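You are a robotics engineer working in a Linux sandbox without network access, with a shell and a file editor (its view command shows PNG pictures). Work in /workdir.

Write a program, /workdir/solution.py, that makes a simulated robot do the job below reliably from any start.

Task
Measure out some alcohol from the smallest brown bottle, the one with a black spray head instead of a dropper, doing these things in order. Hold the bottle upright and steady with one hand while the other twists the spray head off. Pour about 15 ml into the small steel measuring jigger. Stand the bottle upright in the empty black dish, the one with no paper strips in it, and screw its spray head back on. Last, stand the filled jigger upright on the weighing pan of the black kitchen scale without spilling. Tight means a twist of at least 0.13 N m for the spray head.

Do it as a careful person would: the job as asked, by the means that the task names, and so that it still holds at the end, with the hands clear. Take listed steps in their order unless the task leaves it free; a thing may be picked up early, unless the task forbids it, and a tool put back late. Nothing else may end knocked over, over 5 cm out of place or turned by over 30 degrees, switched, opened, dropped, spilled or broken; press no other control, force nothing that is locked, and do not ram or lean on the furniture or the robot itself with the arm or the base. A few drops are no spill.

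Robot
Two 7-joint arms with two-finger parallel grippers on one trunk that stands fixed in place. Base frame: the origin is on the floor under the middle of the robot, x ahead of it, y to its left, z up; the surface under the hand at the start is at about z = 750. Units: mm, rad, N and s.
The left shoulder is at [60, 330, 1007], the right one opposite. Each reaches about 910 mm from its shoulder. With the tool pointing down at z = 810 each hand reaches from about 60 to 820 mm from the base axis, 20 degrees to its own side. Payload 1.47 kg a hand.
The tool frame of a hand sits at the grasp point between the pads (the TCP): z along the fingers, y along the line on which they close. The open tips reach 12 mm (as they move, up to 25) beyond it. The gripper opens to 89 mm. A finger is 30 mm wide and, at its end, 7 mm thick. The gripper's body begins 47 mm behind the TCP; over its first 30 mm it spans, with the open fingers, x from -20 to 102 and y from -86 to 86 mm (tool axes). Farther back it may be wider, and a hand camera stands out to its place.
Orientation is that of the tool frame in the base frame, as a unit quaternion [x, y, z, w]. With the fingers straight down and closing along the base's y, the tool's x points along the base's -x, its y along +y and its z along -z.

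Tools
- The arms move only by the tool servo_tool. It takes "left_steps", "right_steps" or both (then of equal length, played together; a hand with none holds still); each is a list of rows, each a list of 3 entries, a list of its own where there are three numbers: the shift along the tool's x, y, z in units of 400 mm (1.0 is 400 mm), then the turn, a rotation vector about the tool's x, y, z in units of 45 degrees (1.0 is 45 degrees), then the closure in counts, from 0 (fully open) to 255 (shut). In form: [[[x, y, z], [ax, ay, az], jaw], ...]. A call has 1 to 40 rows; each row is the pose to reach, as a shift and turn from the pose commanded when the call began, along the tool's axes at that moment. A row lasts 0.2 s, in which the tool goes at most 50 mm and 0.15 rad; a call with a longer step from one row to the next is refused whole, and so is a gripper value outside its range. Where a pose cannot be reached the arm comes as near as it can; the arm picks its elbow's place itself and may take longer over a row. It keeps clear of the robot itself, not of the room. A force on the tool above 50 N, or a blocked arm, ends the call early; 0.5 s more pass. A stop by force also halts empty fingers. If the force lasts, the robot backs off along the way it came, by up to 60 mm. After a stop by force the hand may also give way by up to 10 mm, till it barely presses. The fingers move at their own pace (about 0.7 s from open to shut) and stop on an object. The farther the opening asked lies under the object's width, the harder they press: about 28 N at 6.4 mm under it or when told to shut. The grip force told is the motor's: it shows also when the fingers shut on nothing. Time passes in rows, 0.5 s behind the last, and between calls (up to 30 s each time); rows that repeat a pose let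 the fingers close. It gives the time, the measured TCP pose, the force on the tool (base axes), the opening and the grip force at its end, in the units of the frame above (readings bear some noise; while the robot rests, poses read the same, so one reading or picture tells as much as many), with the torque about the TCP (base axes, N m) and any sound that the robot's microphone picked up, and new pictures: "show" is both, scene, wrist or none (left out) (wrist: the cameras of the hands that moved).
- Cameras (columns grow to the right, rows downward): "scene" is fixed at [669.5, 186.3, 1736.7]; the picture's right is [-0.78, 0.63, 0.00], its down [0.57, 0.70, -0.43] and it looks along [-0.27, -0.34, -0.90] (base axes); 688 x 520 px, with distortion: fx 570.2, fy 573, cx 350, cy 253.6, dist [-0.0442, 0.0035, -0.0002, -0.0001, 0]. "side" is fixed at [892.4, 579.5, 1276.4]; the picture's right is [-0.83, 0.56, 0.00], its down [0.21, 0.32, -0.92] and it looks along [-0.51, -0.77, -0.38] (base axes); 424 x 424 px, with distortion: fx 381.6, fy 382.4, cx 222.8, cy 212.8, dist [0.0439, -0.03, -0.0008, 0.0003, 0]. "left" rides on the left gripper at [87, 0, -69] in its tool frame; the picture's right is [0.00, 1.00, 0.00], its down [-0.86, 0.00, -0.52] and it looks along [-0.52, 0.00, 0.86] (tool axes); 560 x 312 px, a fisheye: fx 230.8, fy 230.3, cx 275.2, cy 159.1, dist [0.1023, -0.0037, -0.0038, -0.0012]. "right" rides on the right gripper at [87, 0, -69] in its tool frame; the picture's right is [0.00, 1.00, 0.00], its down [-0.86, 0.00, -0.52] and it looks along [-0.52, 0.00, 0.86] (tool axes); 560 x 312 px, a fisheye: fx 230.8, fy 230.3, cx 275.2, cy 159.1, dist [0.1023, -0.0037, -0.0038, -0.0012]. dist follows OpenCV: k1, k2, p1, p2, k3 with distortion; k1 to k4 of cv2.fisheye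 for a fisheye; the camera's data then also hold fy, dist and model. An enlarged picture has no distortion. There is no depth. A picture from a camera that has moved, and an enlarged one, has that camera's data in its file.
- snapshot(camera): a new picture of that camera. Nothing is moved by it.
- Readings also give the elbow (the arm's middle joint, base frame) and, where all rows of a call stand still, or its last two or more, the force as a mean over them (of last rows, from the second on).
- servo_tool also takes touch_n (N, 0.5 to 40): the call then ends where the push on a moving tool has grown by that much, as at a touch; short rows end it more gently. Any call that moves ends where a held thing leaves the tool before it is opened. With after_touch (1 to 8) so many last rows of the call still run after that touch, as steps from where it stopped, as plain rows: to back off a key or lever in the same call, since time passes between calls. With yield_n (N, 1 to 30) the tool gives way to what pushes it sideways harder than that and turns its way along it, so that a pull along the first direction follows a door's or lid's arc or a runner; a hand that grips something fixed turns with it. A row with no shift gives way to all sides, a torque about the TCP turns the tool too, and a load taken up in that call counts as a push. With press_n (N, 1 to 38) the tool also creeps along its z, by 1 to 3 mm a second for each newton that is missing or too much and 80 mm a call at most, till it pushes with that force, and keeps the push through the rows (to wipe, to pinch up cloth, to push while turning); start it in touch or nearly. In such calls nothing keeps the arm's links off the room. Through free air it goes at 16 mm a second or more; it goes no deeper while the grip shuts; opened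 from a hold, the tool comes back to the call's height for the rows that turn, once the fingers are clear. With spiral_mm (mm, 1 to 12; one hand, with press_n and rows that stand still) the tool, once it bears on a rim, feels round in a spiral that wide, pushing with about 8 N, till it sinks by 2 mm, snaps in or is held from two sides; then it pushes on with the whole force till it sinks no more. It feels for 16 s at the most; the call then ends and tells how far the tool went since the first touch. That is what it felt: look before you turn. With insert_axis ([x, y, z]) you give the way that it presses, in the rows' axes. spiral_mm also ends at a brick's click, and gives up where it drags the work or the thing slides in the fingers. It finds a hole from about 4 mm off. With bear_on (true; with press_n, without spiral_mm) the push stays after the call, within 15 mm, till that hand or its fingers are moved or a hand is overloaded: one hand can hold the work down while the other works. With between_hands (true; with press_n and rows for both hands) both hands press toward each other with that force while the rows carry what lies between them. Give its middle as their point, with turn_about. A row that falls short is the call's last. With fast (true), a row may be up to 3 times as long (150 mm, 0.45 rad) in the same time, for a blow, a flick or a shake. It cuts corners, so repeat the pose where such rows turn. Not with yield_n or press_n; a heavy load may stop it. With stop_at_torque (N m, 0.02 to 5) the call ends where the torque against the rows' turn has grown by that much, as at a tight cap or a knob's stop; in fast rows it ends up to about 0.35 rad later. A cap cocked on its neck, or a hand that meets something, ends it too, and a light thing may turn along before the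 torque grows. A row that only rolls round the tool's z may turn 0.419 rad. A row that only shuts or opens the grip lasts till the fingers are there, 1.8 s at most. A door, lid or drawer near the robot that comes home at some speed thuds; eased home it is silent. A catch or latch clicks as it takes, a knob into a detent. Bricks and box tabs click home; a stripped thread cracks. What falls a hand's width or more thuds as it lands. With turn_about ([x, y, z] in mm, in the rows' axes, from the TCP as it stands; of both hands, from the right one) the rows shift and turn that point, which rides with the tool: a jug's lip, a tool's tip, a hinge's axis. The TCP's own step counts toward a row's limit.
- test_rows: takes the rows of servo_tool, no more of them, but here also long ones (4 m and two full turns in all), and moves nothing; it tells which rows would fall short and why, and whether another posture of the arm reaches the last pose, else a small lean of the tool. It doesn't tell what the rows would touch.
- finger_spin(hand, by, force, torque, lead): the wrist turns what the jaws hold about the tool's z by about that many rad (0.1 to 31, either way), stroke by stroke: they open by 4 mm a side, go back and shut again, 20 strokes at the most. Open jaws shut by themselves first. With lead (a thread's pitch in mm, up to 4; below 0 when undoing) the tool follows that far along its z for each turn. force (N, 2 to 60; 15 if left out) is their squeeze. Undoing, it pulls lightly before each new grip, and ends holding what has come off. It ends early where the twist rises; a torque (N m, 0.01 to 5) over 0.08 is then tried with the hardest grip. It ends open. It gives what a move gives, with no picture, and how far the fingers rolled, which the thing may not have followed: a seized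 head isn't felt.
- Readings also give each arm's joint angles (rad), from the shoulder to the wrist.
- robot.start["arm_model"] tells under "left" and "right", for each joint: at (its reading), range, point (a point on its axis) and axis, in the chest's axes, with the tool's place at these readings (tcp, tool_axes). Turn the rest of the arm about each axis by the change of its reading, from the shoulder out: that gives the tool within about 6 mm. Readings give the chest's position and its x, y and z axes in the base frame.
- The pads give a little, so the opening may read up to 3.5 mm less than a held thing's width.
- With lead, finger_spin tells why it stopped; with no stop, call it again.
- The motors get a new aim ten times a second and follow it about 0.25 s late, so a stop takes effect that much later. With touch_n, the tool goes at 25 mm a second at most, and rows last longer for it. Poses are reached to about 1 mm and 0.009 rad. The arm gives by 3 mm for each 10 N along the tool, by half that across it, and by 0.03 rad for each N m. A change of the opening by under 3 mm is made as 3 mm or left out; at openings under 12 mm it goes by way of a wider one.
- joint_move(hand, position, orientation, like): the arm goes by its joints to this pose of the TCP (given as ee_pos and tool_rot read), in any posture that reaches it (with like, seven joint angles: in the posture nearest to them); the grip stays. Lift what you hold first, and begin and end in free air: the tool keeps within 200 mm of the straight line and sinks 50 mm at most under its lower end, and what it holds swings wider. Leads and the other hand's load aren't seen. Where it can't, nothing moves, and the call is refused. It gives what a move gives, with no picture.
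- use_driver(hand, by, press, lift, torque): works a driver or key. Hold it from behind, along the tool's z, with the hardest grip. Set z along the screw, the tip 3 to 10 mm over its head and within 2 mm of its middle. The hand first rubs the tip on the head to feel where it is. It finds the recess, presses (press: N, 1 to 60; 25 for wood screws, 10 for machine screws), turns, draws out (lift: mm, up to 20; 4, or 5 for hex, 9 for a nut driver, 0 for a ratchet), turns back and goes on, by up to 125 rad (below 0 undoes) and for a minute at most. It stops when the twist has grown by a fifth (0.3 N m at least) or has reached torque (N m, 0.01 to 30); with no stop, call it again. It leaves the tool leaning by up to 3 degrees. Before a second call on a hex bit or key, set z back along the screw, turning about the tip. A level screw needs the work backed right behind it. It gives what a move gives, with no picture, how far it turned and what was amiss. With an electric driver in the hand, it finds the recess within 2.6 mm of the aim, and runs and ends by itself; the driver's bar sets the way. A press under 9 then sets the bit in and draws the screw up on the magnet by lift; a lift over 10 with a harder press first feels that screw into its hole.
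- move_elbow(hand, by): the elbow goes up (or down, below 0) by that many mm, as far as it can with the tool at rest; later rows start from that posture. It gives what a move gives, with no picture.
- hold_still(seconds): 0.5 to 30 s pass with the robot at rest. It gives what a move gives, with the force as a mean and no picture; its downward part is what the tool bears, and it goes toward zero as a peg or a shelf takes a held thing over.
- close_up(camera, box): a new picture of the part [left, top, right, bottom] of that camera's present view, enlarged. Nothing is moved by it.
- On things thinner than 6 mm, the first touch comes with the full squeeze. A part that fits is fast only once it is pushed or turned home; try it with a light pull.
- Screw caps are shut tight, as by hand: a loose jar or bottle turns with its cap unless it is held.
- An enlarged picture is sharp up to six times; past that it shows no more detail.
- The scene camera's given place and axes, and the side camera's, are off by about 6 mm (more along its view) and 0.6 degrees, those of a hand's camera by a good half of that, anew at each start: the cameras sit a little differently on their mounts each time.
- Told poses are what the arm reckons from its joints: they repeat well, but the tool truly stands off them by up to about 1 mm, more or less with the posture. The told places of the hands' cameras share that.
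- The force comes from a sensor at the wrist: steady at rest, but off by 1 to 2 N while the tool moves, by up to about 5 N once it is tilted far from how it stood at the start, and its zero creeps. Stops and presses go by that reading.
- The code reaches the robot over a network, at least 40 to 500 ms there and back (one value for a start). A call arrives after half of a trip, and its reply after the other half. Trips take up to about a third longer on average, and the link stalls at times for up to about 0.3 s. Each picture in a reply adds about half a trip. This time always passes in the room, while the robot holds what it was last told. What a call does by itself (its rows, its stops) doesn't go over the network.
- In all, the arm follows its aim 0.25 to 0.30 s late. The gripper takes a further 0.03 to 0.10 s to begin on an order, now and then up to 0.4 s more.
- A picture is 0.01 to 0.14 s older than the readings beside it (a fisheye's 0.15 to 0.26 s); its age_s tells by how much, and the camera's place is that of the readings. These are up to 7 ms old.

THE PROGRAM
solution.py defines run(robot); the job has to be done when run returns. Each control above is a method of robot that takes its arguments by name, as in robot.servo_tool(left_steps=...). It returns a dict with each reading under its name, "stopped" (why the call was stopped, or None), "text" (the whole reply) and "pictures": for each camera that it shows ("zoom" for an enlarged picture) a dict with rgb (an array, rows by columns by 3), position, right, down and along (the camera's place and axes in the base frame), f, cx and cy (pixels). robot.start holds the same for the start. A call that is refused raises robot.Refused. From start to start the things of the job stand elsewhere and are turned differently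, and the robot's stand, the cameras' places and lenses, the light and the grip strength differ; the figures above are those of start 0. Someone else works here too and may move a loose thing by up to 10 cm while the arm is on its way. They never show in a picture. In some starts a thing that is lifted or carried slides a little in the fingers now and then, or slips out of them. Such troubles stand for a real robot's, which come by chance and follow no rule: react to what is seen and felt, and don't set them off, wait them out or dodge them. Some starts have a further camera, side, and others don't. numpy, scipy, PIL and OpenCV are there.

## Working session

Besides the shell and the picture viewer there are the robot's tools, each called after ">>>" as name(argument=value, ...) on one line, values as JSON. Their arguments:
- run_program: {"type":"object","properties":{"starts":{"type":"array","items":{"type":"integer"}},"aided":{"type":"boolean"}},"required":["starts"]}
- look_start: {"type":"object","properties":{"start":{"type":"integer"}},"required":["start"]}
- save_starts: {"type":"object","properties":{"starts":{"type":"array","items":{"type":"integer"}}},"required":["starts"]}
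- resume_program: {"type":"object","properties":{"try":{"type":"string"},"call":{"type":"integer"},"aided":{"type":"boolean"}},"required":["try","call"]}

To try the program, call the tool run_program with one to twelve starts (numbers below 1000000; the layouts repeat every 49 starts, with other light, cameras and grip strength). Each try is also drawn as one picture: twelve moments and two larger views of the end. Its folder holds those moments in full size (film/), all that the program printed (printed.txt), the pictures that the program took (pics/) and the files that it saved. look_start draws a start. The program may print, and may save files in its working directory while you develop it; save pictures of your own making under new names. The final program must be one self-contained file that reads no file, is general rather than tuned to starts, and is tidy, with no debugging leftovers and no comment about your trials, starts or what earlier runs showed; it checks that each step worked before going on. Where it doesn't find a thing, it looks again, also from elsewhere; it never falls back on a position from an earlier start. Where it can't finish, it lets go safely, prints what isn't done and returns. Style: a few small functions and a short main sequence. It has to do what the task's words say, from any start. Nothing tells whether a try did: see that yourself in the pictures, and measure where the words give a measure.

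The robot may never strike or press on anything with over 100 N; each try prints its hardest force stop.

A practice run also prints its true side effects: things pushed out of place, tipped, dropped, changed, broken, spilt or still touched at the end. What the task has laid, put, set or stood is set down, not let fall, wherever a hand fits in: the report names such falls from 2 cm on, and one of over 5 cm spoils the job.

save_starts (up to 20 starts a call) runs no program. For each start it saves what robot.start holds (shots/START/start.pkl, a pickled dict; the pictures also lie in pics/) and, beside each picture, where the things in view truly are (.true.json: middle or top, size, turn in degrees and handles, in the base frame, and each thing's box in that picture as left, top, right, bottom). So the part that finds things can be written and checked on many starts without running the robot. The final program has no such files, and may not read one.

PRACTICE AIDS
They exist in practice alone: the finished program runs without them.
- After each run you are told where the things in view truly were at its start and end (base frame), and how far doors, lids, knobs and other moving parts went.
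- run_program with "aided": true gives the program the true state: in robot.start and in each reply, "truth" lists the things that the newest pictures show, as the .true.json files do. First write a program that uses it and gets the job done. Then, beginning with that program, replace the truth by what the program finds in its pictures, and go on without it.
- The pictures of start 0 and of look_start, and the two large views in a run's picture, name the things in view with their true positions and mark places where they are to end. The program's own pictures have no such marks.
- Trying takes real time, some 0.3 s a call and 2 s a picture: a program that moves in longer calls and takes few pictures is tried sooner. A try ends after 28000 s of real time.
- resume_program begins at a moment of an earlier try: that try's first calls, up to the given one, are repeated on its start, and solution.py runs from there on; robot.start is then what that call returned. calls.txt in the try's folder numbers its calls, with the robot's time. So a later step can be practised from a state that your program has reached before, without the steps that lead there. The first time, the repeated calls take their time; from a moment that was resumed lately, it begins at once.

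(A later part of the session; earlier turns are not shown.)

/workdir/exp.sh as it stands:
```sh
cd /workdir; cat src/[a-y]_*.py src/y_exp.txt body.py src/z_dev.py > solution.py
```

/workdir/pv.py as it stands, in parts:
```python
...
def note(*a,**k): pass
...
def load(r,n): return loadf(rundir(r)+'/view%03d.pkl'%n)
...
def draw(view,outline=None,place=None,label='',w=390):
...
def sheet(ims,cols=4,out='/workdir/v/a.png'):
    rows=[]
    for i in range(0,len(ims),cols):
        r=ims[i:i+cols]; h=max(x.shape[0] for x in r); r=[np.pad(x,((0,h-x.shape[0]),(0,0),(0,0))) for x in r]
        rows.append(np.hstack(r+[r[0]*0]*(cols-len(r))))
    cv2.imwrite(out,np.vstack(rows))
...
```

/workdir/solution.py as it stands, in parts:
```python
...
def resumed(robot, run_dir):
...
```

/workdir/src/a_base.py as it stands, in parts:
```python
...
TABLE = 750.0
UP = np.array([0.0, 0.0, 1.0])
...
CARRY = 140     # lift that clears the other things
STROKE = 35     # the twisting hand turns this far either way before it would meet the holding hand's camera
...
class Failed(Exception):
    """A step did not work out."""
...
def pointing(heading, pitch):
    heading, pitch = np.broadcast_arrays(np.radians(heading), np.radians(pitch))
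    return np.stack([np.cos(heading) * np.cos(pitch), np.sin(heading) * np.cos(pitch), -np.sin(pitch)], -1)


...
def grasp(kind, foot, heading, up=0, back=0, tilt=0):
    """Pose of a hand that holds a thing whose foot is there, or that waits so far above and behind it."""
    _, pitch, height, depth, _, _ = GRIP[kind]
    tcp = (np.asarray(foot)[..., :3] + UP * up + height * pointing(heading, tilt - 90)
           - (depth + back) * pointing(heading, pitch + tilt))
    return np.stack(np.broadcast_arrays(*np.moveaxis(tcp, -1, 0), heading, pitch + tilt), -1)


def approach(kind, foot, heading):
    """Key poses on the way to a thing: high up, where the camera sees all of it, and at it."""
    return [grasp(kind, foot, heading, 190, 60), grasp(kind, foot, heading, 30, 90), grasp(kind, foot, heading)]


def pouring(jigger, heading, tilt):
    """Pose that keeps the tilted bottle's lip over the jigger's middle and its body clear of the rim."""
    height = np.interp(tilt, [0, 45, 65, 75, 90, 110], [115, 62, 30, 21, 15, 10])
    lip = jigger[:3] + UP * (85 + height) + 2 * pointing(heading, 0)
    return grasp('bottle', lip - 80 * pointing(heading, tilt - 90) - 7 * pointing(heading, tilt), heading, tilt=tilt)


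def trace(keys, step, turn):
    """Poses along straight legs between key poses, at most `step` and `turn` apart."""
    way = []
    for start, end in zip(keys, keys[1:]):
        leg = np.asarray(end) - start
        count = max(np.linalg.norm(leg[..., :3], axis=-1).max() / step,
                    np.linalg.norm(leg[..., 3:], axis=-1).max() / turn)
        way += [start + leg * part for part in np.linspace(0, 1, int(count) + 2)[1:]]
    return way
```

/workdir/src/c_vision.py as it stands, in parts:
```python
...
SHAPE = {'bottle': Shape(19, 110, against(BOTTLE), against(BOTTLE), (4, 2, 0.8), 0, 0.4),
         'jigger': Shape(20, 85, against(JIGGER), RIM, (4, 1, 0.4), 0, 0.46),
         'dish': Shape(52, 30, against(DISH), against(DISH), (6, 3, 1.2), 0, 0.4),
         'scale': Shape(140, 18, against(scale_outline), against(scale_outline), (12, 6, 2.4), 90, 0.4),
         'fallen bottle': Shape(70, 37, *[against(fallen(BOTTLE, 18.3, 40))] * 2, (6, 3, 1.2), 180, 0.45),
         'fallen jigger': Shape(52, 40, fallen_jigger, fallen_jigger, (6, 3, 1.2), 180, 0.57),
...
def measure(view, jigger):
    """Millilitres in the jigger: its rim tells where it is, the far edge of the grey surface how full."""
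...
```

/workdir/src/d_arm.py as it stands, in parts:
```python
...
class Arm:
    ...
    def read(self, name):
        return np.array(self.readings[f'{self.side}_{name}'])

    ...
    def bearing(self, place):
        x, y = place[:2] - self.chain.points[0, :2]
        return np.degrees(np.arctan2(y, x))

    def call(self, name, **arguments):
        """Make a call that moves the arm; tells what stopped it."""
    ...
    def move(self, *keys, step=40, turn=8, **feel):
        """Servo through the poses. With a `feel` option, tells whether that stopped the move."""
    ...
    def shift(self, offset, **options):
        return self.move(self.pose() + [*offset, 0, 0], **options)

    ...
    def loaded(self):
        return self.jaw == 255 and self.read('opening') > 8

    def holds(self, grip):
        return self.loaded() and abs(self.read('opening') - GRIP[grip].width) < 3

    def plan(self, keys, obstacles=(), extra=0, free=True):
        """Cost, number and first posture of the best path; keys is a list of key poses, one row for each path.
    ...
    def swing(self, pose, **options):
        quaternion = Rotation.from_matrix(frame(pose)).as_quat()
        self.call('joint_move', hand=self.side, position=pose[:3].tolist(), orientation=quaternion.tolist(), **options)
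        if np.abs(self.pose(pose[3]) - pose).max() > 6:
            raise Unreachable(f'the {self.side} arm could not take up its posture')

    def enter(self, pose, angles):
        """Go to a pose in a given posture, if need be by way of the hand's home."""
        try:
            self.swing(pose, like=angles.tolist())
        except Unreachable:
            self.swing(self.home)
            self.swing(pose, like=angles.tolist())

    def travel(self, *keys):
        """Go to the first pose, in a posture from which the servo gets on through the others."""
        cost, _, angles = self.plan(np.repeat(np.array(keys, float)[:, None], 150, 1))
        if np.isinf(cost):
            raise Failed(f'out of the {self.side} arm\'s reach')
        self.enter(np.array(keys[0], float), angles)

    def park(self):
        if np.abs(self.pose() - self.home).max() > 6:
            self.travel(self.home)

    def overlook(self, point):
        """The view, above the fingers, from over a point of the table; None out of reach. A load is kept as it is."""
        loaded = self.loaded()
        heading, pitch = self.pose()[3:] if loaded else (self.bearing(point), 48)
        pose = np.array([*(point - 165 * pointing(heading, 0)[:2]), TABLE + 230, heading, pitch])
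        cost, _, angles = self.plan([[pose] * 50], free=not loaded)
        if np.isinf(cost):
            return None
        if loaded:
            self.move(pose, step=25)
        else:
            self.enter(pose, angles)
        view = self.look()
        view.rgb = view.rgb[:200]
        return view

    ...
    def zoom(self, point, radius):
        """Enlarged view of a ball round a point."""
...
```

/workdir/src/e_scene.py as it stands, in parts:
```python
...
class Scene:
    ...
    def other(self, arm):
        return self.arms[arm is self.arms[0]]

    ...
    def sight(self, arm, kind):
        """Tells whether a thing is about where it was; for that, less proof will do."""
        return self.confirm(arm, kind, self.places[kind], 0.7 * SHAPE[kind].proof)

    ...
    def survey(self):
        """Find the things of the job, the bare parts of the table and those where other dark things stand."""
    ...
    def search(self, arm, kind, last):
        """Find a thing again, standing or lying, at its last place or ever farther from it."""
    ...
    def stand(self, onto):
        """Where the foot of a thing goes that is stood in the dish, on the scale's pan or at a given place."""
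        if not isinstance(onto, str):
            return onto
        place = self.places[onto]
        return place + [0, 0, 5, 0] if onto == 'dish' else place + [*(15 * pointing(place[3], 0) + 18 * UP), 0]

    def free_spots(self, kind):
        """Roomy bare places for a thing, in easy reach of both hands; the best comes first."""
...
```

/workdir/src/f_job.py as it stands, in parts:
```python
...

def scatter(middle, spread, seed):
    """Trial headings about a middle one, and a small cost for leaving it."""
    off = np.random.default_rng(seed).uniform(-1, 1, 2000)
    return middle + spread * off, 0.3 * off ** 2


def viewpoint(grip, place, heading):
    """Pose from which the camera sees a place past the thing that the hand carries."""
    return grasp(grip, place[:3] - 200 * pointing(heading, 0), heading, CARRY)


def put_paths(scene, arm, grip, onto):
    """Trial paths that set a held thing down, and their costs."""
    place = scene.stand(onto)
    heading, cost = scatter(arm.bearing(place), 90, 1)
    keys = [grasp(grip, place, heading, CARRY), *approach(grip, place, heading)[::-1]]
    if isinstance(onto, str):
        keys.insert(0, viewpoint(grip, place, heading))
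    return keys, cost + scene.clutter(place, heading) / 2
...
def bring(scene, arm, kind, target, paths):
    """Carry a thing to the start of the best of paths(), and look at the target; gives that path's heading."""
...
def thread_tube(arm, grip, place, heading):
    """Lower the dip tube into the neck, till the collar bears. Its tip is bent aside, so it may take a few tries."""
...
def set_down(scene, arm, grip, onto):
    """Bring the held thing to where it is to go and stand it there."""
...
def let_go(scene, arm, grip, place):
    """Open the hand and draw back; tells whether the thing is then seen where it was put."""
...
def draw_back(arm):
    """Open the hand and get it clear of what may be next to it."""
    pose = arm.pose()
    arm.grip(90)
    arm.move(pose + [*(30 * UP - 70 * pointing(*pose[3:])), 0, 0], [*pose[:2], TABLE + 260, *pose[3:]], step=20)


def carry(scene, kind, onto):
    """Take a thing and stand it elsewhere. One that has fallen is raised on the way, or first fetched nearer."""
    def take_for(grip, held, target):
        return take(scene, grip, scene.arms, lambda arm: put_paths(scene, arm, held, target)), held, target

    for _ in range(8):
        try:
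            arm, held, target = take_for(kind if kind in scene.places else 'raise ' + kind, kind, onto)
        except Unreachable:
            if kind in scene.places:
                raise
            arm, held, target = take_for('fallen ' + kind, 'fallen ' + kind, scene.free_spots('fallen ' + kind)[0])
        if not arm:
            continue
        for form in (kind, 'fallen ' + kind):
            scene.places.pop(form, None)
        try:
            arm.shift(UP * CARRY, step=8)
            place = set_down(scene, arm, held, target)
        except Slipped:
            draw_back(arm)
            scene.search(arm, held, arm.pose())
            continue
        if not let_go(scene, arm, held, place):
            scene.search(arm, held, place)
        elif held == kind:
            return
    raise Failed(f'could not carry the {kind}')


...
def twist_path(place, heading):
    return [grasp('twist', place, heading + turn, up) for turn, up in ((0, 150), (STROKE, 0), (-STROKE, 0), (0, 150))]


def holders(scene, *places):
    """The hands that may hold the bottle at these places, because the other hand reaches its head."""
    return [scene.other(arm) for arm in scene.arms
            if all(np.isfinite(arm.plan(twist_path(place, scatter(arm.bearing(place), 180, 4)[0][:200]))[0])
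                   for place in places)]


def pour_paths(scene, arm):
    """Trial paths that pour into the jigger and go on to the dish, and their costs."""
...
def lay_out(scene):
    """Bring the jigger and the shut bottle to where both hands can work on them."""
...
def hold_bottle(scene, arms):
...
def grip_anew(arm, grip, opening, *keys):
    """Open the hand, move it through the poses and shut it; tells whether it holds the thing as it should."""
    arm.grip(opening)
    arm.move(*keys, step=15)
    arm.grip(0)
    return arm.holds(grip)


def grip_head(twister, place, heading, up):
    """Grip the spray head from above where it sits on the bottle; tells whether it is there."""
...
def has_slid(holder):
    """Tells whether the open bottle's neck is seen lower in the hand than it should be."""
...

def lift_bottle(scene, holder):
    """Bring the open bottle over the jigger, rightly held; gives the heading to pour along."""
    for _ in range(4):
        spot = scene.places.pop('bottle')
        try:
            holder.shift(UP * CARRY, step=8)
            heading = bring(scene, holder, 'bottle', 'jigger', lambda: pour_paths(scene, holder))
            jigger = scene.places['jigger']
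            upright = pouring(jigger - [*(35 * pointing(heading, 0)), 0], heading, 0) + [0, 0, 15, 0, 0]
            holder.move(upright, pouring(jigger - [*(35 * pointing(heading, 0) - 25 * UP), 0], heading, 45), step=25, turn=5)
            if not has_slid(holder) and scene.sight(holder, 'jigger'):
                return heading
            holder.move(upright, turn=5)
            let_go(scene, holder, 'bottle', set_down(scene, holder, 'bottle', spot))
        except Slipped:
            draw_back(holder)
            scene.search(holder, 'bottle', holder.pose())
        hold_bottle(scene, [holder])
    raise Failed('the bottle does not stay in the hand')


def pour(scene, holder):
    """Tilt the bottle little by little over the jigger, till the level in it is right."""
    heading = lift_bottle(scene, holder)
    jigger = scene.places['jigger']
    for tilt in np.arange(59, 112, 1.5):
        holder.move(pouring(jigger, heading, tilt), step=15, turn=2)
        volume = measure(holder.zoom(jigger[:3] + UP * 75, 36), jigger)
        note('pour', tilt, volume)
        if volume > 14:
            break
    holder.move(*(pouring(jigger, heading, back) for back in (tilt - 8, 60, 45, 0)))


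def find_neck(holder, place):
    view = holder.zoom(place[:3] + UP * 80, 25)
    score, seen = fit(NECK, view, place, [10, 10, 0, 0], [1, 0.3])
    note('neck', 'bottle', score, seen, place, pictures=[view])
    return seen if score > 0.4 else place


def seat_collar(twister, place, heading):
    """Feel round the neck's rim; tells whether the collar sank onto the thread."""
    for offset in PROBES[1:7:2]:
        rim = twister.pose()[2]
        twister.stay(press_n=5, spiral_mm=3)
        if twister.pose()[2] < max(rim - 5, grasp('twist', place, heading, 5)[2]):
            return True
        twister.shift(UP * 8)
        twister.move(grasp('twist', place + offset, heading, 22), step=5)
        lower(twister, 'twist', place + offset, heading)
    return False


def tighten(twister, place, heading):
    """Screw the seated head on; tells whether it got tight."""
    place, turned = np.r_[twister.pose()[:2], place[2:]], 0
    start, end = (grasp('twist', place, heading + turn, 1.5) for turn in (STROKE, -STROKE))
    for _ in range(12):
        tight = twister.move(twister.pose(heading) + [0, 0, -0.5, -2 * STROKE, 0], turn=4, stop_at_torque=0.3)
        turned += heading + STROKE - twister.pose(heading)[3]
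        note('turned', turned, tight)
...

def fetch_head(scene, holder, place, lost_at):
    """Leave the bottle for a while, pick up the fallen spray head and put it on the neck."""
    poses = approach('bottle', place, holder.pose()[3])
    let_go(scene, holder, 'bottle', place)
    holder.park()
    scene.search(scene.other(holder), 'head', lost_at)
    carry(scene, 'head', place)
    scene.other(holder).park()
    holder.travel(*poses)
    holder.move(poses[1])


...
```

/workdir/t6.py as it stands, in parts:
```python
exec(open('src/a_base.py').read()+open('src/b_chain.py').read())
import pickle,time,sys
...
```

```bash
cd /workdir && cat src/z_dev.py src/y_exp.txt body.py lg.py pv.py; ls; ls runs 2>/dev/null | tail
```

```text
# ---------------------------------------------------------------- development only
np.set_printoptions(precision=1, suppress=True, linewidth=200)
LOG = open('log.txt', 'w', buffering=1)
TRUE, SAVED = {}, []
SHORT = {'spray bottle': 'bottle', 'jigger': 'jigger', 'empty dish': 'dish', 'kitchen scale': 'scale', 'spray head': 'head'}


def tidy(x):
    if isinstance(x, (list, tuple)):
        return '(' + ' '.join(tidy(y) for y in x) + ')'
    return f'{x:.2f}' if isinstance(x, (float, np.floating)) else str(x)


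def note(*words, pictures=()):
    import pickle
    kind = next((w.split()[-1] for w in words if isinstance(w, str) and w.split()[-1] in TRUE), None)
    if pictures:
        SAVED.append(0)
        pickle.dump((words, dict(TRUE), [(v.picture, v.eye - v.picture['position']) for v in pictures]), open(f'view{len(SAVED):03d}.pkl', 'wb'))
    if words[0] not in ('look', 'lookout'):
        print('#', *map(tidy, words), *(['| true', TRUE[kind]] if kind else []), *([f'v{len(SAVED)}'] if pictures else []), file=LOG)


class Spy:
    def __init__(self, robot):
        self.robot, self.start, self.Refused, self.count = robot, robot.start, robot.Refused, 0
        self.truth(robot.start)

    def truth(self, reply):
        out = ''
        for t in reply.get('truth', []):
            if t['name'] in SHORT:
                now = [int(v) for v in (*t['centre'][:2], t['foot_top_z'][0], t.get('tilt', 0), t.get('yaw', 0))]
                if TRUE.get(SHORT[t['name']]) != now:
                    out += f" {SHORT[t['name']]}{now}"
                TRUE[SHORT[t['name']]] = now
        return out

    def __getattr__(self, name):
        def call(**k):
            r = getattr(self.robot, name)(**k)
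            self.count += 1
            side = k.get('hand') or k.get('camera') or ('left' if 'left_steps' in k else 'right')
            if name in ('snapshot', 'close_up'):
                print(self.count, r.get('t'), side[0], name[:5], self.truth(r), file=LOG)
            else:
                g = lambda key: np.array(r[f'{side}_{key}'])
                R = Rotation.from_quat(g('tool_rot')).as_matrix()
                angles = np.degrees([np.arctan2(R[0, 1], -R[1, 1]), np.arctan2(-R[2, 2], R[2, 0])])
                odd = [key[:60] for key in r if key not in self.start and 'mean' not in key and 'allow' not in key and 'stopped in' not in key and key != 'truth']
                print(self.count, r['t'], side[0], name[:5], np.r_[g('ee_pos'), angles], 'F', g('ft_force'), 'Tz', g('wrist_torque')[2], 'w', g('opening'),
                      'q', g('joint angles'), (r['stopped'] or '')[:70], *odd, self.truth(r), file=LOG)
            return r
        return call


job = run


def run(robot):
    try:
        job(Spy(robot))
    except Failed as error:
        print('FAILED', error)
        note('FAILED', str(error))
def resumed(robot, run_dir):
    import pickle
    old = pickle.load(open('/workdir/shots/%s/start.pkl' % run_dir.split('start')[1], 'rb'))
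    now, robot.start = robot.start, old
    scene = Scene(robot)
    for a in scene.arms:
        a.readings.update(now); a.jaw = 255 if a.read('gripper_force') > 5 else float(np.clip(255 * (1 - a.read('opening') / 88.8), 0, 255))
    import glob
    seen = []
    for f in sorted(glob.glob('/workdir/runs/%s/view*.pkl' % run_dir)):
        w, t, p = pickle.load(open(f, 'rb'))
        if w[0] == 'lookout':
            seen += [View(a, b) for a, b in p]
        if w[0] == 'fine' and w[2] > 0.4: scene.places[w[1]] = w[3]
    scene.chart(seen[:4])
    return scene
def run(robot):
    t = robot.start['t']
    if t < 100:
        scene = resumed(robot, '031_start4' if t > 59 else '031_start6'); arm = scene.arms[0]
        scene.search(arm, 'jigger', arm.pose())
        lay_out(scene)
    else:
        scene = resumed(robot, '031_start2'); holder, twister = scene.arms
        lost_at = (holder.pose() + twister.pose()) / 2
        pour(scene, holder)
        place = set_down(scene, holder, 'bottle', 'dish')
        close_bottle(scene, holder, place, lost_at)
        note('in dish', let_go(scene, holder, 'bottle', place))
        carry(scene, 'jigger', 'scale')
import sys,re,glob
d=sorted(glob.glob('/workdir/runs/%03d_*'%int(sys.argv[1].split('_')[0])+(('t'+sys.argv[1].split('_')[1]) if '_' in sys.argv[1] else '')))[0]
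a,b=(int(sys.argv[2]),int(sys.argv[3])) if len(sys.argv)>3 else (0,9999)
n=0
for l in open(d+'/log.txt'):
    if l[0]!='#': n=int(l.split()[0])
    if not a<=n<=b: continue
    l=l.rstrip()
    if 'None' in l[:12] and '[' not in l: continue
    if 'q' not in sys.argv: l=re.sub(r' q \[.*?\]','',l)
    l=re.sub(r'stopped in row \d+ \(\w+ hand\): (.{0,22})[^\[]*?(  |$)',r'STOP \1 ',l)
    print(re.sub(r' +',' ',l).replace('[ ','[').replace(', ',',').replace('servo ',''))
"""saved views: load(run,n); python pv.py 30_0 v1 v2 ... -> v/a.png"""
import glob,pickle,sys,os
exec(''.join(open(f).read() for f in sorted(glob.glob('/workdir/src/[a-f]_*.py'))))
def note(*a,**k): pass
np.set_printoptions(precision=2,suppress=True,linewidth=200)
def rundir(r): return glob.glob('/workdir/runs/%03d_start%s'%(int(r.split('_')[0]),r.split('_')[1]))[0]
def loadf(f):
    w,t,p=pickle.load(open(f,'rb')); return w,t,[View(a,b) for a,b in p]
def load(r,n): return loadf(rundir(r)+'/view%03d.pkl'%n)
def allviews(runs,word):
    for r in runs:
        for d in sorted(glob.glob('/workdir/runs/%03d_*'%r),key=lambda d:int(d.split('start')[1])):
            for f in sorted(glob.glob(d+'/view*.pkl')):
                w,t,v=loadf(f)
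                if w[0]==word: yield '%d_%s:%d'%(r,d.split('start')[1],int(f[-7:-4])),w,t,v
def draw(view,outline=None,place=None,label='',w=390):
    im=np.ascontiguousarray(view.picture['rgb'][:,:,::-1]); s=w/im.shape[1]; im=cv2.resize(im,None,fx=s,fy=s,interpolation=cv2.INTER_AREA)
    if outline is not None:
        class Tap:
            eye=view.eye; pts=[]
            def contrast(self,p,*a): self.pts.append(p[0]); return np.zeros(p.shape[:2])
        outline(Tap(),place[None],1)
        for r,c in zip(*view.project(np.vstack(Tap.pts))): cv2.circle(im,(int((c+.5)*s),int((r+.5)*s)),1,(0,255,0),-1)
    cv2.putText(im,label,(4,14),0,0.45,(255,255,0),1); return im
def sheet(ims,cols=4,out='/workdir/v/a.png'):
    rows=[]
    for i in range(0,len(ims),cols):
        r=ims[i:i+cols]; h=max(x.shape[0] for x in r); r=[np.pad(x,((0,h-x.shape[0]),(0,0),(0,0))) for x in r]
        rows.append(np.hstack(r+[r[0]*0]*(cols-len(r))))
    cv2.imwrite(out,np.vstack(rows))
if __name__=='__main__':
    ims=[]
    for a in sys.argv[1:]:
        if '_' in a: r=a; continue
        w,t,vs=load(r,int(a))
        for v in vs:
            o=(SHAPE[w[1]].fine,w[3]) if w[0]=='fine' else (NECK,w[3]) if w[0]=='neck' else (None,None)
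            ims.append(draw(v,*o,f'{r}:{a} '+' '.join(x if isinstance(x,str) else f'{x:.2f}' for x in w[:3] if not isinstance(x,(np.ndarray,tuple)))))
    sheet(ims)
ana.py
body.py
body_rec.py
build.sh
ev.py
exp.sh
lg.py
lib0.py
lib1.py
log.txt
mont.py
pics
pv.py
runs
shots
solution.py
src
src_old29
src_old31
start0
t1.py
t10.py
t11.py
t12.py
t13.py
t2.py
t3.py
t4.py
t5.py
t6.py
t7.py
t8.py
t9.py
v
vis.py
032_start4
033_start11
033_start13
033_start7
033_start9
034_start4
035_start6
036_start2
037_start2
038_start2
```

View /workdir/start0/pics/000_scene.png

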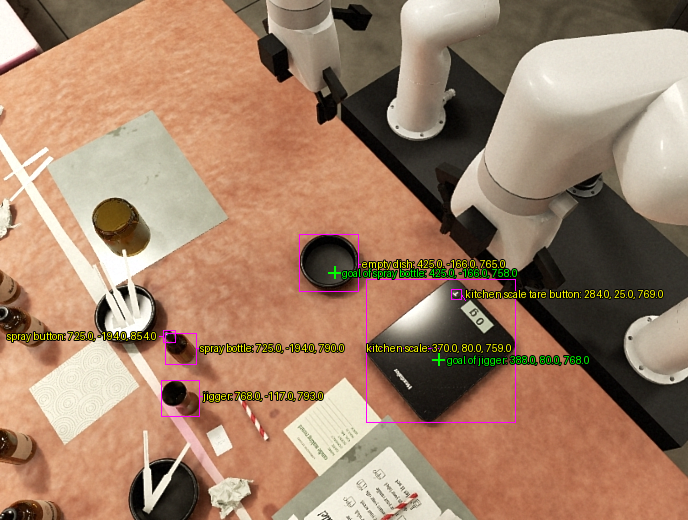

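```bash
cd /workdir && python lg.py 38_2 | tail -70 | cut -c1-220; python pv.py 38_2 31 32 33
```

```text
# pour 71.00 0.44
48 260.4 l [499. -20.2 860.3 -78.1 87.6] F [0.1 -0.2 -0.7] Tz -0.01 w 36.4 bottle[499,-20,818,72,-124]
# level 0.93 [508.3 -59.9 751.8] 31.50 0.84 v18
# pour 72.50 0.66
50 261.9 l [500.2 -20.5 861.2 -78.1 89. ] F [0. 0.1 -0.7] Tz 0.0 w 36.4 bottle[500,-20,820,74,-127]
# level 0.94 [508. -59.7 751.4] 31.00 0.85 v19
# pour 74.00 0.44
52 263.5 l [500.4 -20.6 860.5 -78.1 90.4] F [0.1 0.1 -1. ] Tz -0.01 w 36.4 bottle[500,-20,820,75,-129]
# level 0.91 [508.3 -59.6 751.5] 31.50 0.78 v20
# pour 75.50 0.66
54 265.1 l [500.2 -20. 860.9 -78.1 92.1] F [0.1 0. -0.8] Tz -0.01 w 36.4 bottle[500,-19,822,77,-132]
# level 0.88 [508. -59.6 750.9] 31.50 0.69 v21
# pour 77.00 0.66
56 266.6 l [500.3 -21.5 861.6 -78. 93.4] F [0.2 -0.1 -0.8] Tz -0.01 w 36.4 bottle[500,-21,823,78,-135]
# level 0.86 [508.3 -59.9 751.5] 33.50 0.50 v22
# pour 78.50 1.57
58 268.2 l [500.3 -20.8 861.8 -78.1 95.3] F [0.4 0. -0.9] Tz 0.0 w 36.4 bottle[500,-20,824,80,-139]
59 None l close bottle[500,-20,825,80,-139]
# level 0.85 [508.3 -59.9 751.2] 39.50 0.42 v23
# pour 80.00 4.55
60 269.8 l [500.1 -20.9 862.3 -78. 96.2] F [0.2 0.1 -0.6] Tz 0.0 w 36.4 bottle[500,-20,826,81,-141]
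# level 0.81 [508.3 -59.6 751.2] 38.00 0.38 v24
# pour 81.50 3.77
62 271.4 l [500.3 -21.2 862. -78.4 97.9] F [0.2 -0.2 -0.8] Tz 0.0 w 36.4 bottle[500,-20,826,83,-147]
# level 0.84 [508.3 -59.9 751.2] 48.00 0.52 v25
# pour 83.00 9.48
64 273.0 l [500. -21.6 864. -78. 99.6] F [0.2 0. -0.8] Tz 0.0 w 36.4 bottle[500,-20,829,84,-151]
# level 0.83 [508. -60. 751.4] 49.00 0.71 v26
# pour 84.50 10.11
66 274.5 l [501.1 -21.8 863.4 -78.5 101.3] F [0.3 0.1 -0.7] Tz -0.01 w 36.4 bottle[501,-20,830,86,-156]
# level 0.82 [508.6 -59.9 751.5] 52.00 0.43 v27
# pour 86.00 12.09
68 276.1 l [500.1 -22.2 864.3 -77.9 102.2] F [0.3 0. -0.6] Tz 0.0 w 36.4 bottle[500,-20,831,87,-159]
# level 0.77 [508.3 -60. 751.7] 56.50 0.45 v28
# pour 87.50 15.28
70 279.9 l [505.2 -45.8 911.6 -78. 15.1] F [-1.2 -0.9 0.2] Tz 0.24 w 36.4 bottle[507,-53,869,0,-95]
# bring bottle 0.96 [412.5 10.2 937.1 -134. 15. ] | true [507,-53,869,0,-95]
71 283.4 l [412.8 10.3 937.7 -134. 14.7] F [-1.3 -0.6 0.2] Tz 0.09 w 36.0 bottle[408,5,893,3,-150]
# fine dish 0.41 [267.6 -133.2 750. 0. ] | true [260,-138,750,0,-125] v29
73 286.2 l [272.2 -127.2 936.9 -134. 15. ] F [-1.5 -0.3 0.5] Tz 0.14 w 36.0 bottle[268,-132,891,6,-150]
74 288.6 l [273.3 -127.8 842.2 -134.1 15. ] F [-1.6 -0.4 0.4] Tz 0.14 w 36.0 bottle[269,-133,797,6,-150]
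75 294.2 l [273.1 -128.2 799.9 -134.1 15.1] F [-1.6 -0.5 1.4] Tz 0.17 w 36.0 STOP the force on the tool bottle[268,-133,754,6,-150]
76 295.5 l [273.1 -128.1 799.9 -134.1 15. ] F [-1.6 -0.3 1.3] Tz 0.16 w 54.5 bottle[271,-130,755,0,-150]
77 296.7 l [272.9 -127.1 796.8 -134. 15. ] F [-1.5 -0.4 1.4] Tz 0.13 w 54.5
78 298.6 l [272.8 -127.1 796.8 -134.2 15. ] F [-1.5 -0.2 1.3] Tz 0.14 w 36.0 bottle[271,-129,755,0,-150]
79 306.9 r joint [267.5 -133.5 997.9 -134.5 90. ] F [0.2 0.3 -0.4] Tz 0.0 w 0.0
80 308.6 r [267.6 -133.6 997.8 -133.8 90. ] F [0. 0.4 -0.2] Tz 0.01 w 40.0
81 311.1 r [267.5 -132.3 888.8 -99.2 90. ] F [-0.1 0.2 -0.2] Tz 0.01 w 40.0
82 314.0 r [268.3 -133.4 850.8 -99.2 90.1] F [0.1 0.2 0.1] Tz 0.0 w 40.0
83 316.0 r [268.7 -133.9 850.9 -99.2 90.1] F [2.6 -0.7 0. ] Tz -0.09 w 18.0 bottle[270,-129,755,0,-150]
84 317.5 r [268. -133.8 851. -99.2 90.1] F [0. 0.4 0. ] Tz 0.0 w 45.2 bottle[271,-129,755,0,-150]
85 319.2 r [268.1 -133.1 997.4 -99.3 90. ] F [0. 0.4 -0.1] Tz 0.01 w 45.2
86 320.8 r [268.2 -133.1 997.4 -99.3 90. ] F [0.1 0.2 -0.1] Tz 0.01 w 88.8
87 327.4 r joint [399.8 -520.6 1100.1 39.9 65. ] F [0.1 0.3 -0.2] Tz 0.0 w 88.8
88 328.9 l [272.5 -126.9 796.9 -134.1 15. ] F [-1.6 -0.5 1.2] Tz 0.13 w 62.0
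89 331.0 l [333.4 -65.7 850.8 -134.1 15. ] F [-1.5 -0.4 1.2] Tz 0.12 w 62.0
90 332.6 l [333.2 -65.9 850.8 -134.1 15.3] F [-1.4 -0.3 1.2] Tz 0.13 w 88.8
# fine bottle 0.27 [262.4 -134.4 755. 0. ] | true [271,-129,755,0,-150] v30
92 334.7 l [313.8 -85.1 1003. -134.2 14.9] F [-1.4 -0.4 1.3] Tz 0.11 w 88.8
93 337.7 l joint [401.4 519.6 1100.4 -40.2 64.9] F [0. -0.4 0.5] Tz 0.03 w 88.8
94 343.8 r joint [383.4 -383.5 980.4 -9.6 48. ] F [0. 0.3 0.2] Tz -0.06 w 88.8
96 349.7 r joint [382.1 -290.5 980.3 6.7 48. ] F [-0.3 0.2 0.2] Tz -0.05 w 88.8
# rough fallen head | true [407,-516,748,90,-46] v31
98 363.2 r joint [302.8 -590.6 979.4 -47.1 48.4] F [-0.5 0.6 0.7] Tz -0.05 w 88.8
# rough fallen head | true [407,-516,748,90,-46] v32
100 370.9 r joint [275.6 -197.1 980.1 31.3 47.9] F [0.1 0.2 0.3] Tz 0.0 w 88.8
102 372.7 r joint [299.8 -87.8 980.2 45. 48. ] F [0.1 0.2 0. ] Tz 0.0 w 88.8
# rough fallen head (0.64 [268.2 99.4 96. ]) (0.61 [476.2 119.4 84. ]) (0.57 [280.2 -96.6 -28. ]) | true [407,-516,748,90,-46] v33
# fine fallen head 0.36 [480.2 142.6 750. 263.2] | true [407,-516,748,90,-46] v34
# FAILED cannot find the head again
```

View /workdir/v/a.png

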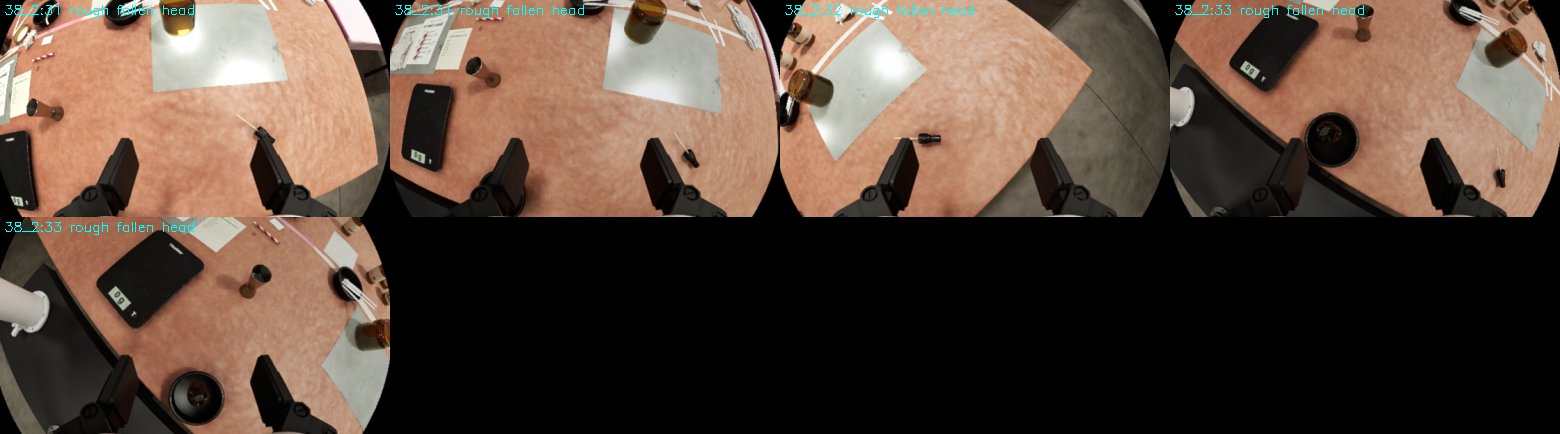

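```bash
cd /workdir && cp -r src src_old38 && python - <<'EOF'
import re
def sub(path, old, new):
    s = open(path).read()
    assert s.count(old) == 1, (path, old[:50], s.count(old))
    open(path, 'w').write(s.replace(old, new))

# scatter moves to the base part
sub('src/f_job.py', '''def scatter(middle, spread, seed):
    """Trial headings about a middle one, and a small cost for leaving it."""
    off = np.random.default_rng(seed).uniform(-1, 1, 2000)
    return middle + spread * off, 0.3 * off ** 2


''', '')
sub('src/a_base.py', '''def trace(keys, step, turn):''', '''def viewpoint(grip, place, heading):
    """Pose from which the camera sees a place past the thing that the hand carries."""
    return grasp(grip, place[:3] - 190 * pointing(heading, 0), heading, CARRY, tilt=30 * (grip == 'bottle'))


def scatter(middle, spread, seed, count=2000):
    """Trial headings about a middle one, and a small cost for leaving it."""
    off = np.random.default_rng(seed).uniform(-1, 1, count)
    return middle + spread * off, 0.3 * off ** 2


def trace(keys, step, turn):''')
sub('src/f_job.py', '''def viewpoint(grip, place, heading):
    """Pose from which the camera sees a place past the thing that the hand carries."""
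    return grasp(grip, place[:3] - 200 * pointing(heading, 0), heading, CARRY)


''', '')
sub('src/f_job.py', "scatter(arm.bearing(place), 180, 4)[0][:200]", "scatter(arm.bearing(place), 180, 4, 200)[0]")
sub('src/d_arm.py', '''        heading, pitch = self.pose()[3:] if loaded else (self.bearing(point), 48)
        pose = np.array([*(point - 165 * pointing(heading, 0)[:2]), TABLE + 230, heading, pitch])
        cost, _, angles = self.plan([[pose] * 50], free=not loaded)
        if np.isinf(cost):
            return None
        if loaded:
            self.move(pose, step=25)
        else:
            self.enter(pose, angles)
''', '''        heading, extra = scatter(self.bearing(point), 80, 6, 300)
        pitch = np.full(300, self.pose()[4]) if loaded else np.linspace(45, 80, 300)
        back = np.interp(pitch, [15, 45, 80], [330, 175, 20])[:, None]
        poses = np.c_[[*point, TABLE + 230] - back * pointing(heading, 0), heading, pitch]
        cost, best, angles = self.plan([poses], extra=extra, free=not loaded)
        if np.isinf(cost):
            return None
        if loaded:
            self.move(poses[best], step=25)
        else:
            self.enter(poses[best], angles)
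''')
sub('src/d_arm.py', '''        self.call('joint_move', hand=self.side, position=pose[:3].tolist(), orientation=quaternion.tolist(), **options)
''', '''        with suppress(Slipped):  # whoever needs the load checks for it
            self.call('joint_move', hand=self.side, position=pose[:3].tolist(), orientation=quaternion.tolist(), **options)
''')

s = open('src/f_job.py').read()
a, b = s.index('def lift_bottle'), s.index('def find_neck')
s = s[:a] + '''def pour(scene, holder):
    """Tilt the bottle little by little over the jigger, till the level in it is right.

    Tells whether it did; it does not begin if the bottle has slid in the hand or the jigger is gone.
    """
    heading = bring(scene, holder, 'bottle', 'jigger', lambda: pour_paths(scene, holder))
    holder.move(pouring(scene.places['jigger'] + [*(25 * UP - 35 * pointing(heading, 0)), 0], heading, 45), step=25, turn=5)
    if has_slid(holder) or not scene.sight(holder, 'jigger'):
        holder.move(viewpoint('bottle', scene.places['jigger'], heading), step=25, turn=5)
        return False
    jigger = scene.places['jigger']
    for tilt in np.arange(59, 112, 1.5):
        holder.move(pouring(jigger, heading, tilt), step=15, turn=2)
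        volume = measure(holder.zoom(jigger[:3] + UP * 75, 36), jigger)
        note('pour', tilt, volume)
        if volume > 14:
            break
    holder.move(*(pouring(jigger, heading, back) for back in (tilt - 8, 60, 45, 0)))
    return True


def decant(scene, holder):
    """Pour from the open bottle and stand it in the dish. One that slides in the hand is stood and taken anew."""
    poured = False
    for _ in range(4):
        spot = scene.places.pop('bottle')
        try:
            holder.shift(UP * CARRY, step=8)
            poured = poured or pour(scene, holder)
            place = set_down(scene, holder, 'bottle', 'dish' if poured else spot)
            if poured:
                return
            let_go(scene, holder, 'bottle', place)
        except Slipped:
            draw_back(holder)
            scene.search(holder, 'bottle', holder.pose())
        hold_bottle(scene, [holder])
    raise Failed('the bottle does not stay in the hand')


''' + s[b:]
a = s.index('def fetch_head')
s = s[:a] + '''def fetch_head(scene, holder, place):
    """Leave the bottle for a while, pick up the fallen spray head and put it on the neck."""
    twister, poses = scene.other(holder), approach('bottle', place, holder.pose()[3])
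    let_go(scene, holder, 'bottle', place)
    holder.park()
    scene.places['bottle'] = place
    scene.search(twister, 'head', (place[:2] + twister.home[:2]) / 2)
    carry(scene, 'head', place)
    twister.park()
    holder.travel(*poses)
    holder.move(poses[1])


def close_bottle(scene, holder):
    """Screw the spray head back on the bottle and leave that standing."""
    twister, heading, place = scene.other(holder), holder.pose()[3], scene.places['bottle']
    for _ in range(4):
        if not grip_anew(holder, 'bottle', 54, grasp('bottle', place, heading)):
            raise Failed('lost hold of the bottle')
        twister.travel(*twist_path(place, heading))
        held = tight = False
        with suppress(Slipped):
            if twister.loaded():
                place = find_neck(holder, place)
                held = thread_tube(twister, 'twist', place, heading + STROKE) < 15 and twister.holds('twist')
        held = held or grip_head(twister, place, heading + STROKE, 3)
        with suppress(Slipped):
            tight = held and seat_collar(twister, place, heading + STROKE) and tighten(twister, place, heading)
        twister.grip(45)
        twister.move(grasp('twist', place, twister.pose()[3], 150))
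        twister.grip(90)
        twister.park()
        if tight:
            note('in dish', let_go(scene, holder, 'bottle', place))
            return
        if not held:
            fetch_head(scene, holder, place)
    raise Failed('the spray head does not get tight')


def weigh(scene):
    """Stand the jigger on the scale, and check what is in it."""
    arm = carry(scene, 'jigger', 'scale')
    jigger = scene.places['jigger']
    volume = measure(arm.zoom(jigger[:3] + UP * 75, 36), jigger)
    note('final', volume)
    if abs(volume - 15) > 3.5:
        raise Failed(f'the jigger holds about {volume:.0f} ml')


def give_up(scene, arm):
    """Set down what the hand holds, if it can be on a free spot, and get clear."""
    for grip in ('bottle', 'jigger'):
        with suppress(Failed):
            if arm.holds(grip) and arm.pose()[2] > TABLE + 70:
                arm.shift(UP * 40)
                set_down(scene, arm, grip, scene.free_spots(grip)[0])
    with suppress(Failed):
        if arm.loaded():
            arm.shift(UP * (TABLE - arm.pose()[2]), step=4, touch_n=3)
    with suppress(Failed):
        draw_back(arm)
        arm.park()


def run(robot):
    scene = Scene(robot)
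    undone = ['twisting the spray head off', 'pouring and standing the bottle in the dish', 'screwing the spray head on',
              'standing 15 ml on the scale']
    try:
        scene.survey()
        lay_out(scene)
        holder = hold_bottle(scene, holders(scene, scene.places['bottle'], scene.stand('dish')))
        for step in (unscrew, decant, close_bottle):
            step(scene, holder)
            undone.pop(0)
        weigh(scene)
        for arm in scene.arms:
            arm.park()
    except Failed as reason:
        note('FAILED', str(reason))
        print(f'Not done: {"; ".join(undone)} ({reason}).')
        for arm in sorted(scene.arms, key=lambda arm: -arm.pose()[2]):
            give_up(scene, arm)
'''
s = s.replace('''        elif held == kind:
            return
''', '''        elif held == kind:
            return arm
''')
open('src/f_job.py', 'w').write(s)
EOF
cat > body.py <<'EOF'
def run(robot):
    scene = resumed(robot, '038_start2', '031_start2'); holder, twister = scene.arms
    scene.places['jigger'] = np.array([508., -60, 750, 0]); scene.places.pop('bottle')
    set_down(scene, holder, 'bottle', 'dish')
    close_bottle(scene, holder)
    weigh(scene)
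EOF
sed -i 's/def resumed(robot, run_dir):/def resumed(robot, _, run_dir):/' src/y_exp.txt
sh exp.sh; python -c "import solution"; tail -5 runs/038_start2/calls.txt | cut -c1-150; grep -n "" runs/038_start2/calls.txt | sed -n '150,160p' | cut -c1-150
```

```text
185 370.9 s joint_move
186 371.1 s snapshot
187 372.7 s joint_move
188 372.9 s snapshot
189 385.2 s close_up
150:150 273.2 s close_up
151:151 274.5 s servo_tool
152:152 274.7 s close_up
153:153 276.1 s servo_tool
154:154 276.3 s close_up
155:155 279.9 s servo_tool
156:156 283.4 s servo_tool
157:157 283.6 s close_up
158:158 286.2 s servo_tool
159:159 288.6 s servo_tool
160:160 294.2 s servo_tool
```

>>> resume_program(try="038_start2", call=155, aided=true)

```text
start 2: the program ran to its end; ended at 298 s after 8 calls; force stops 0; side effects: none; picture: runs/039_start2/film.png
truly, at the start (base frame, mm): spray bottle middle [725.0, -144.0, 790.0], turned -50.0 degrees; jigger middle [723.0, 97.0, 793.0], turned -90.0 degrees; empty dish middle [260.0, -138.0, 765.0], turned -125.0 degrees; kitchen scale pan top [388.0, 130.0, 768.0], turned -90.0 degrees; kitchen scale middle [370.0, 130.0, 759.0], turned -90.0 degrees; kitchen scale tare button middle [284.0, 75.0, 769.0], slid to -0.0 (shut 0.0, open 2.0); record card middle [598.0, 114.0, 751.0], turned -88.0 degrees; paper straw middle [611.0, 279.0, 756.0], turned 177.0 degrees
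truly, at the end (base frame, mm): spray bottle middle [434.0, -163.0, 790.0], turned -110.0 degrees; jigger middle [509.0, -76.0, 793.0], turned -120.0 degrees; empty dish middle [265.0, -136.0, 765.0], turned -124.0 degrees; kitchen scale pan top [388.0, 130.0, 768.0], turned -90.0 degrees; kitchen scale middle [370.0, 130.0, 759.0], turned -90.0 degrees; spray head middle [407.0, -516.0, 761.0], turned -46.0 degrees; spray button middle [370.0, -553.0, 761.0], slid to -0.0 (shut 0.0, open 4.0); record card middle [598.0, 114.0, 751.0], turned -88.0 degrees; metal sheet middle [629.0, -488.0, 751.0], turned -93.0 degrees; candle jar middle [689.0, -401.0, 798.0], turned -20.0 degrees; paper straw middle [695.0, 16.0, 754.0], turned -92.0 degrees
truly, parts that move: kitchen scale tare button slides from 0 (shut) to 2 (open) mm: -0 at the start, -0 to -0 on the way, -0 at the end; spray button slides from 0 (shut) to 4 (open) mm: -0 at the start, -0 to -0 on the way, -0 at the end
FAILED lost hold of the bottle
```

```bash
cd /workdir && python lg.py 39_2 | cut -c1-220; python pv.py 39_2 1 2
```

```text
# bring bottle 0.96 [390.2 -12.9 935.3 -134. 45. ] | true [434,-163,750,0,-110]
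1 281.8 l [390.1 -13.5 935.1 -133.8 45.1] F [-0.8 -0.3 0.9] Tz 0.04 w 0.0 jigger[509,-76,750,0,-120]
# fine dish 0.46 [266.4 -134.4 750. 0. ] | true [260,-138,750,0,-125] v1
3 284.5 l [271.4 -128. 937.7 -134.3 15.1] F [-1.5 -0.1 1.4] Tz 0.16 w 0.0
4 286.9 l [271.1 -129.3 840.9 -134.3 14.8] F [-1.6 -0.3 1.2] Tz 0.15 w 0.0
5 293.6 l [272.4 -129.3 786.7 -133.8 15.2] F [-1.6 -0.5 1.3] Tz 0.14 w 0.0 STOP the force on the tool 
6 295.4 l [271.9 -129.7 788.5 -133.9 15.1] F [-2. -0.3 6.3] Tz 0.14 w 53.6 dish[265,-137,750,0,-124]
7 296.5 l [272.5 -127.7 795.1 -133.9 15. ] F [-1.4 -0.4 1.1] Tz 0.12 w 54.0 dish[265,-136,750,0,-124]
8 298.0 l [272.3 -128.1 795.4 -133.9 14.9] F [-1.6 -0.2 1.2] Tz 0.16 w 0.0
# FAILED lost hold of the bottle | true [434,-163,750,0,-110]Traceback (most recent call last):
  File "/workdir/pv.py", line 35, in <module>
    w,t,vs=load(r,int(a))
           ~~~~^^^^^^^^^^
  File "/workdir/pv.py", line 9, in load
    def load(r,n): return loadf(rundir(r)+'/view%03d.pkl'%n)
                          ~~~~~^^^^^^^^^^^^^^^^^^^^^^^^^^^^^
  File "/workdir/pv.py", line 8, in loadf
    w,t,p=pickle.load(open(f,'rb')); return w,t,[View(a,b) for a,b in p]
                      ~~~~^^^^^^^^
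FileNotFoundError: [Errno 2] No such file or directory: '/workdir/runs/039_start2/view002.pkl'
```

View /workdir/runs/039_start2/film.png

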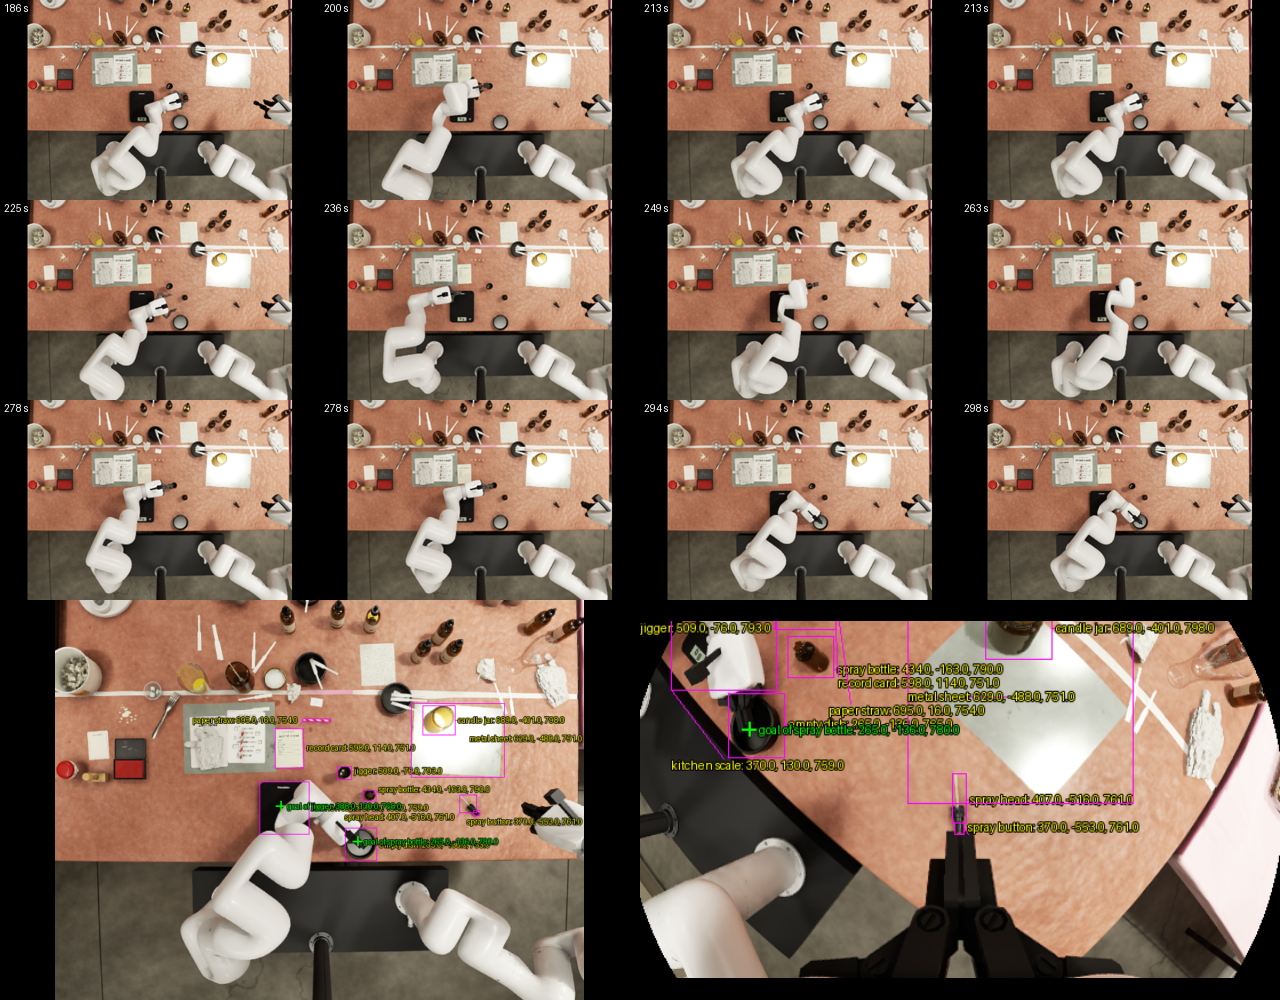

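```bash
cd /workdir && python - <<'EOF'
from pv import *
ims=[]
for r,n in (('39_2',1),('38_2',29)):
    w,t,v=load(r,n); print(w,t['dish'])
    ims+= [draw(v[0],SHAPE['dish'].fine,w[3],'fit',w=500),draw(v[0],SHAPE['dish'].fine,np.array([*t['dish'][:2],750,0.]),'true',w=500)]
sheet(ims,2)
EOF
```

```text
('fine', 'dish', np.float64(0.4577675515624095), array([ 266.4, -134.4,  750. ,    0. ])) [260, -138, 750, 0, -125]
('fine', 'dish', np.float64(0.41194658569154696), array([ 267.6, -133.2,  750. ,    0. ])) [260, -138, 750, 0, -125]
```

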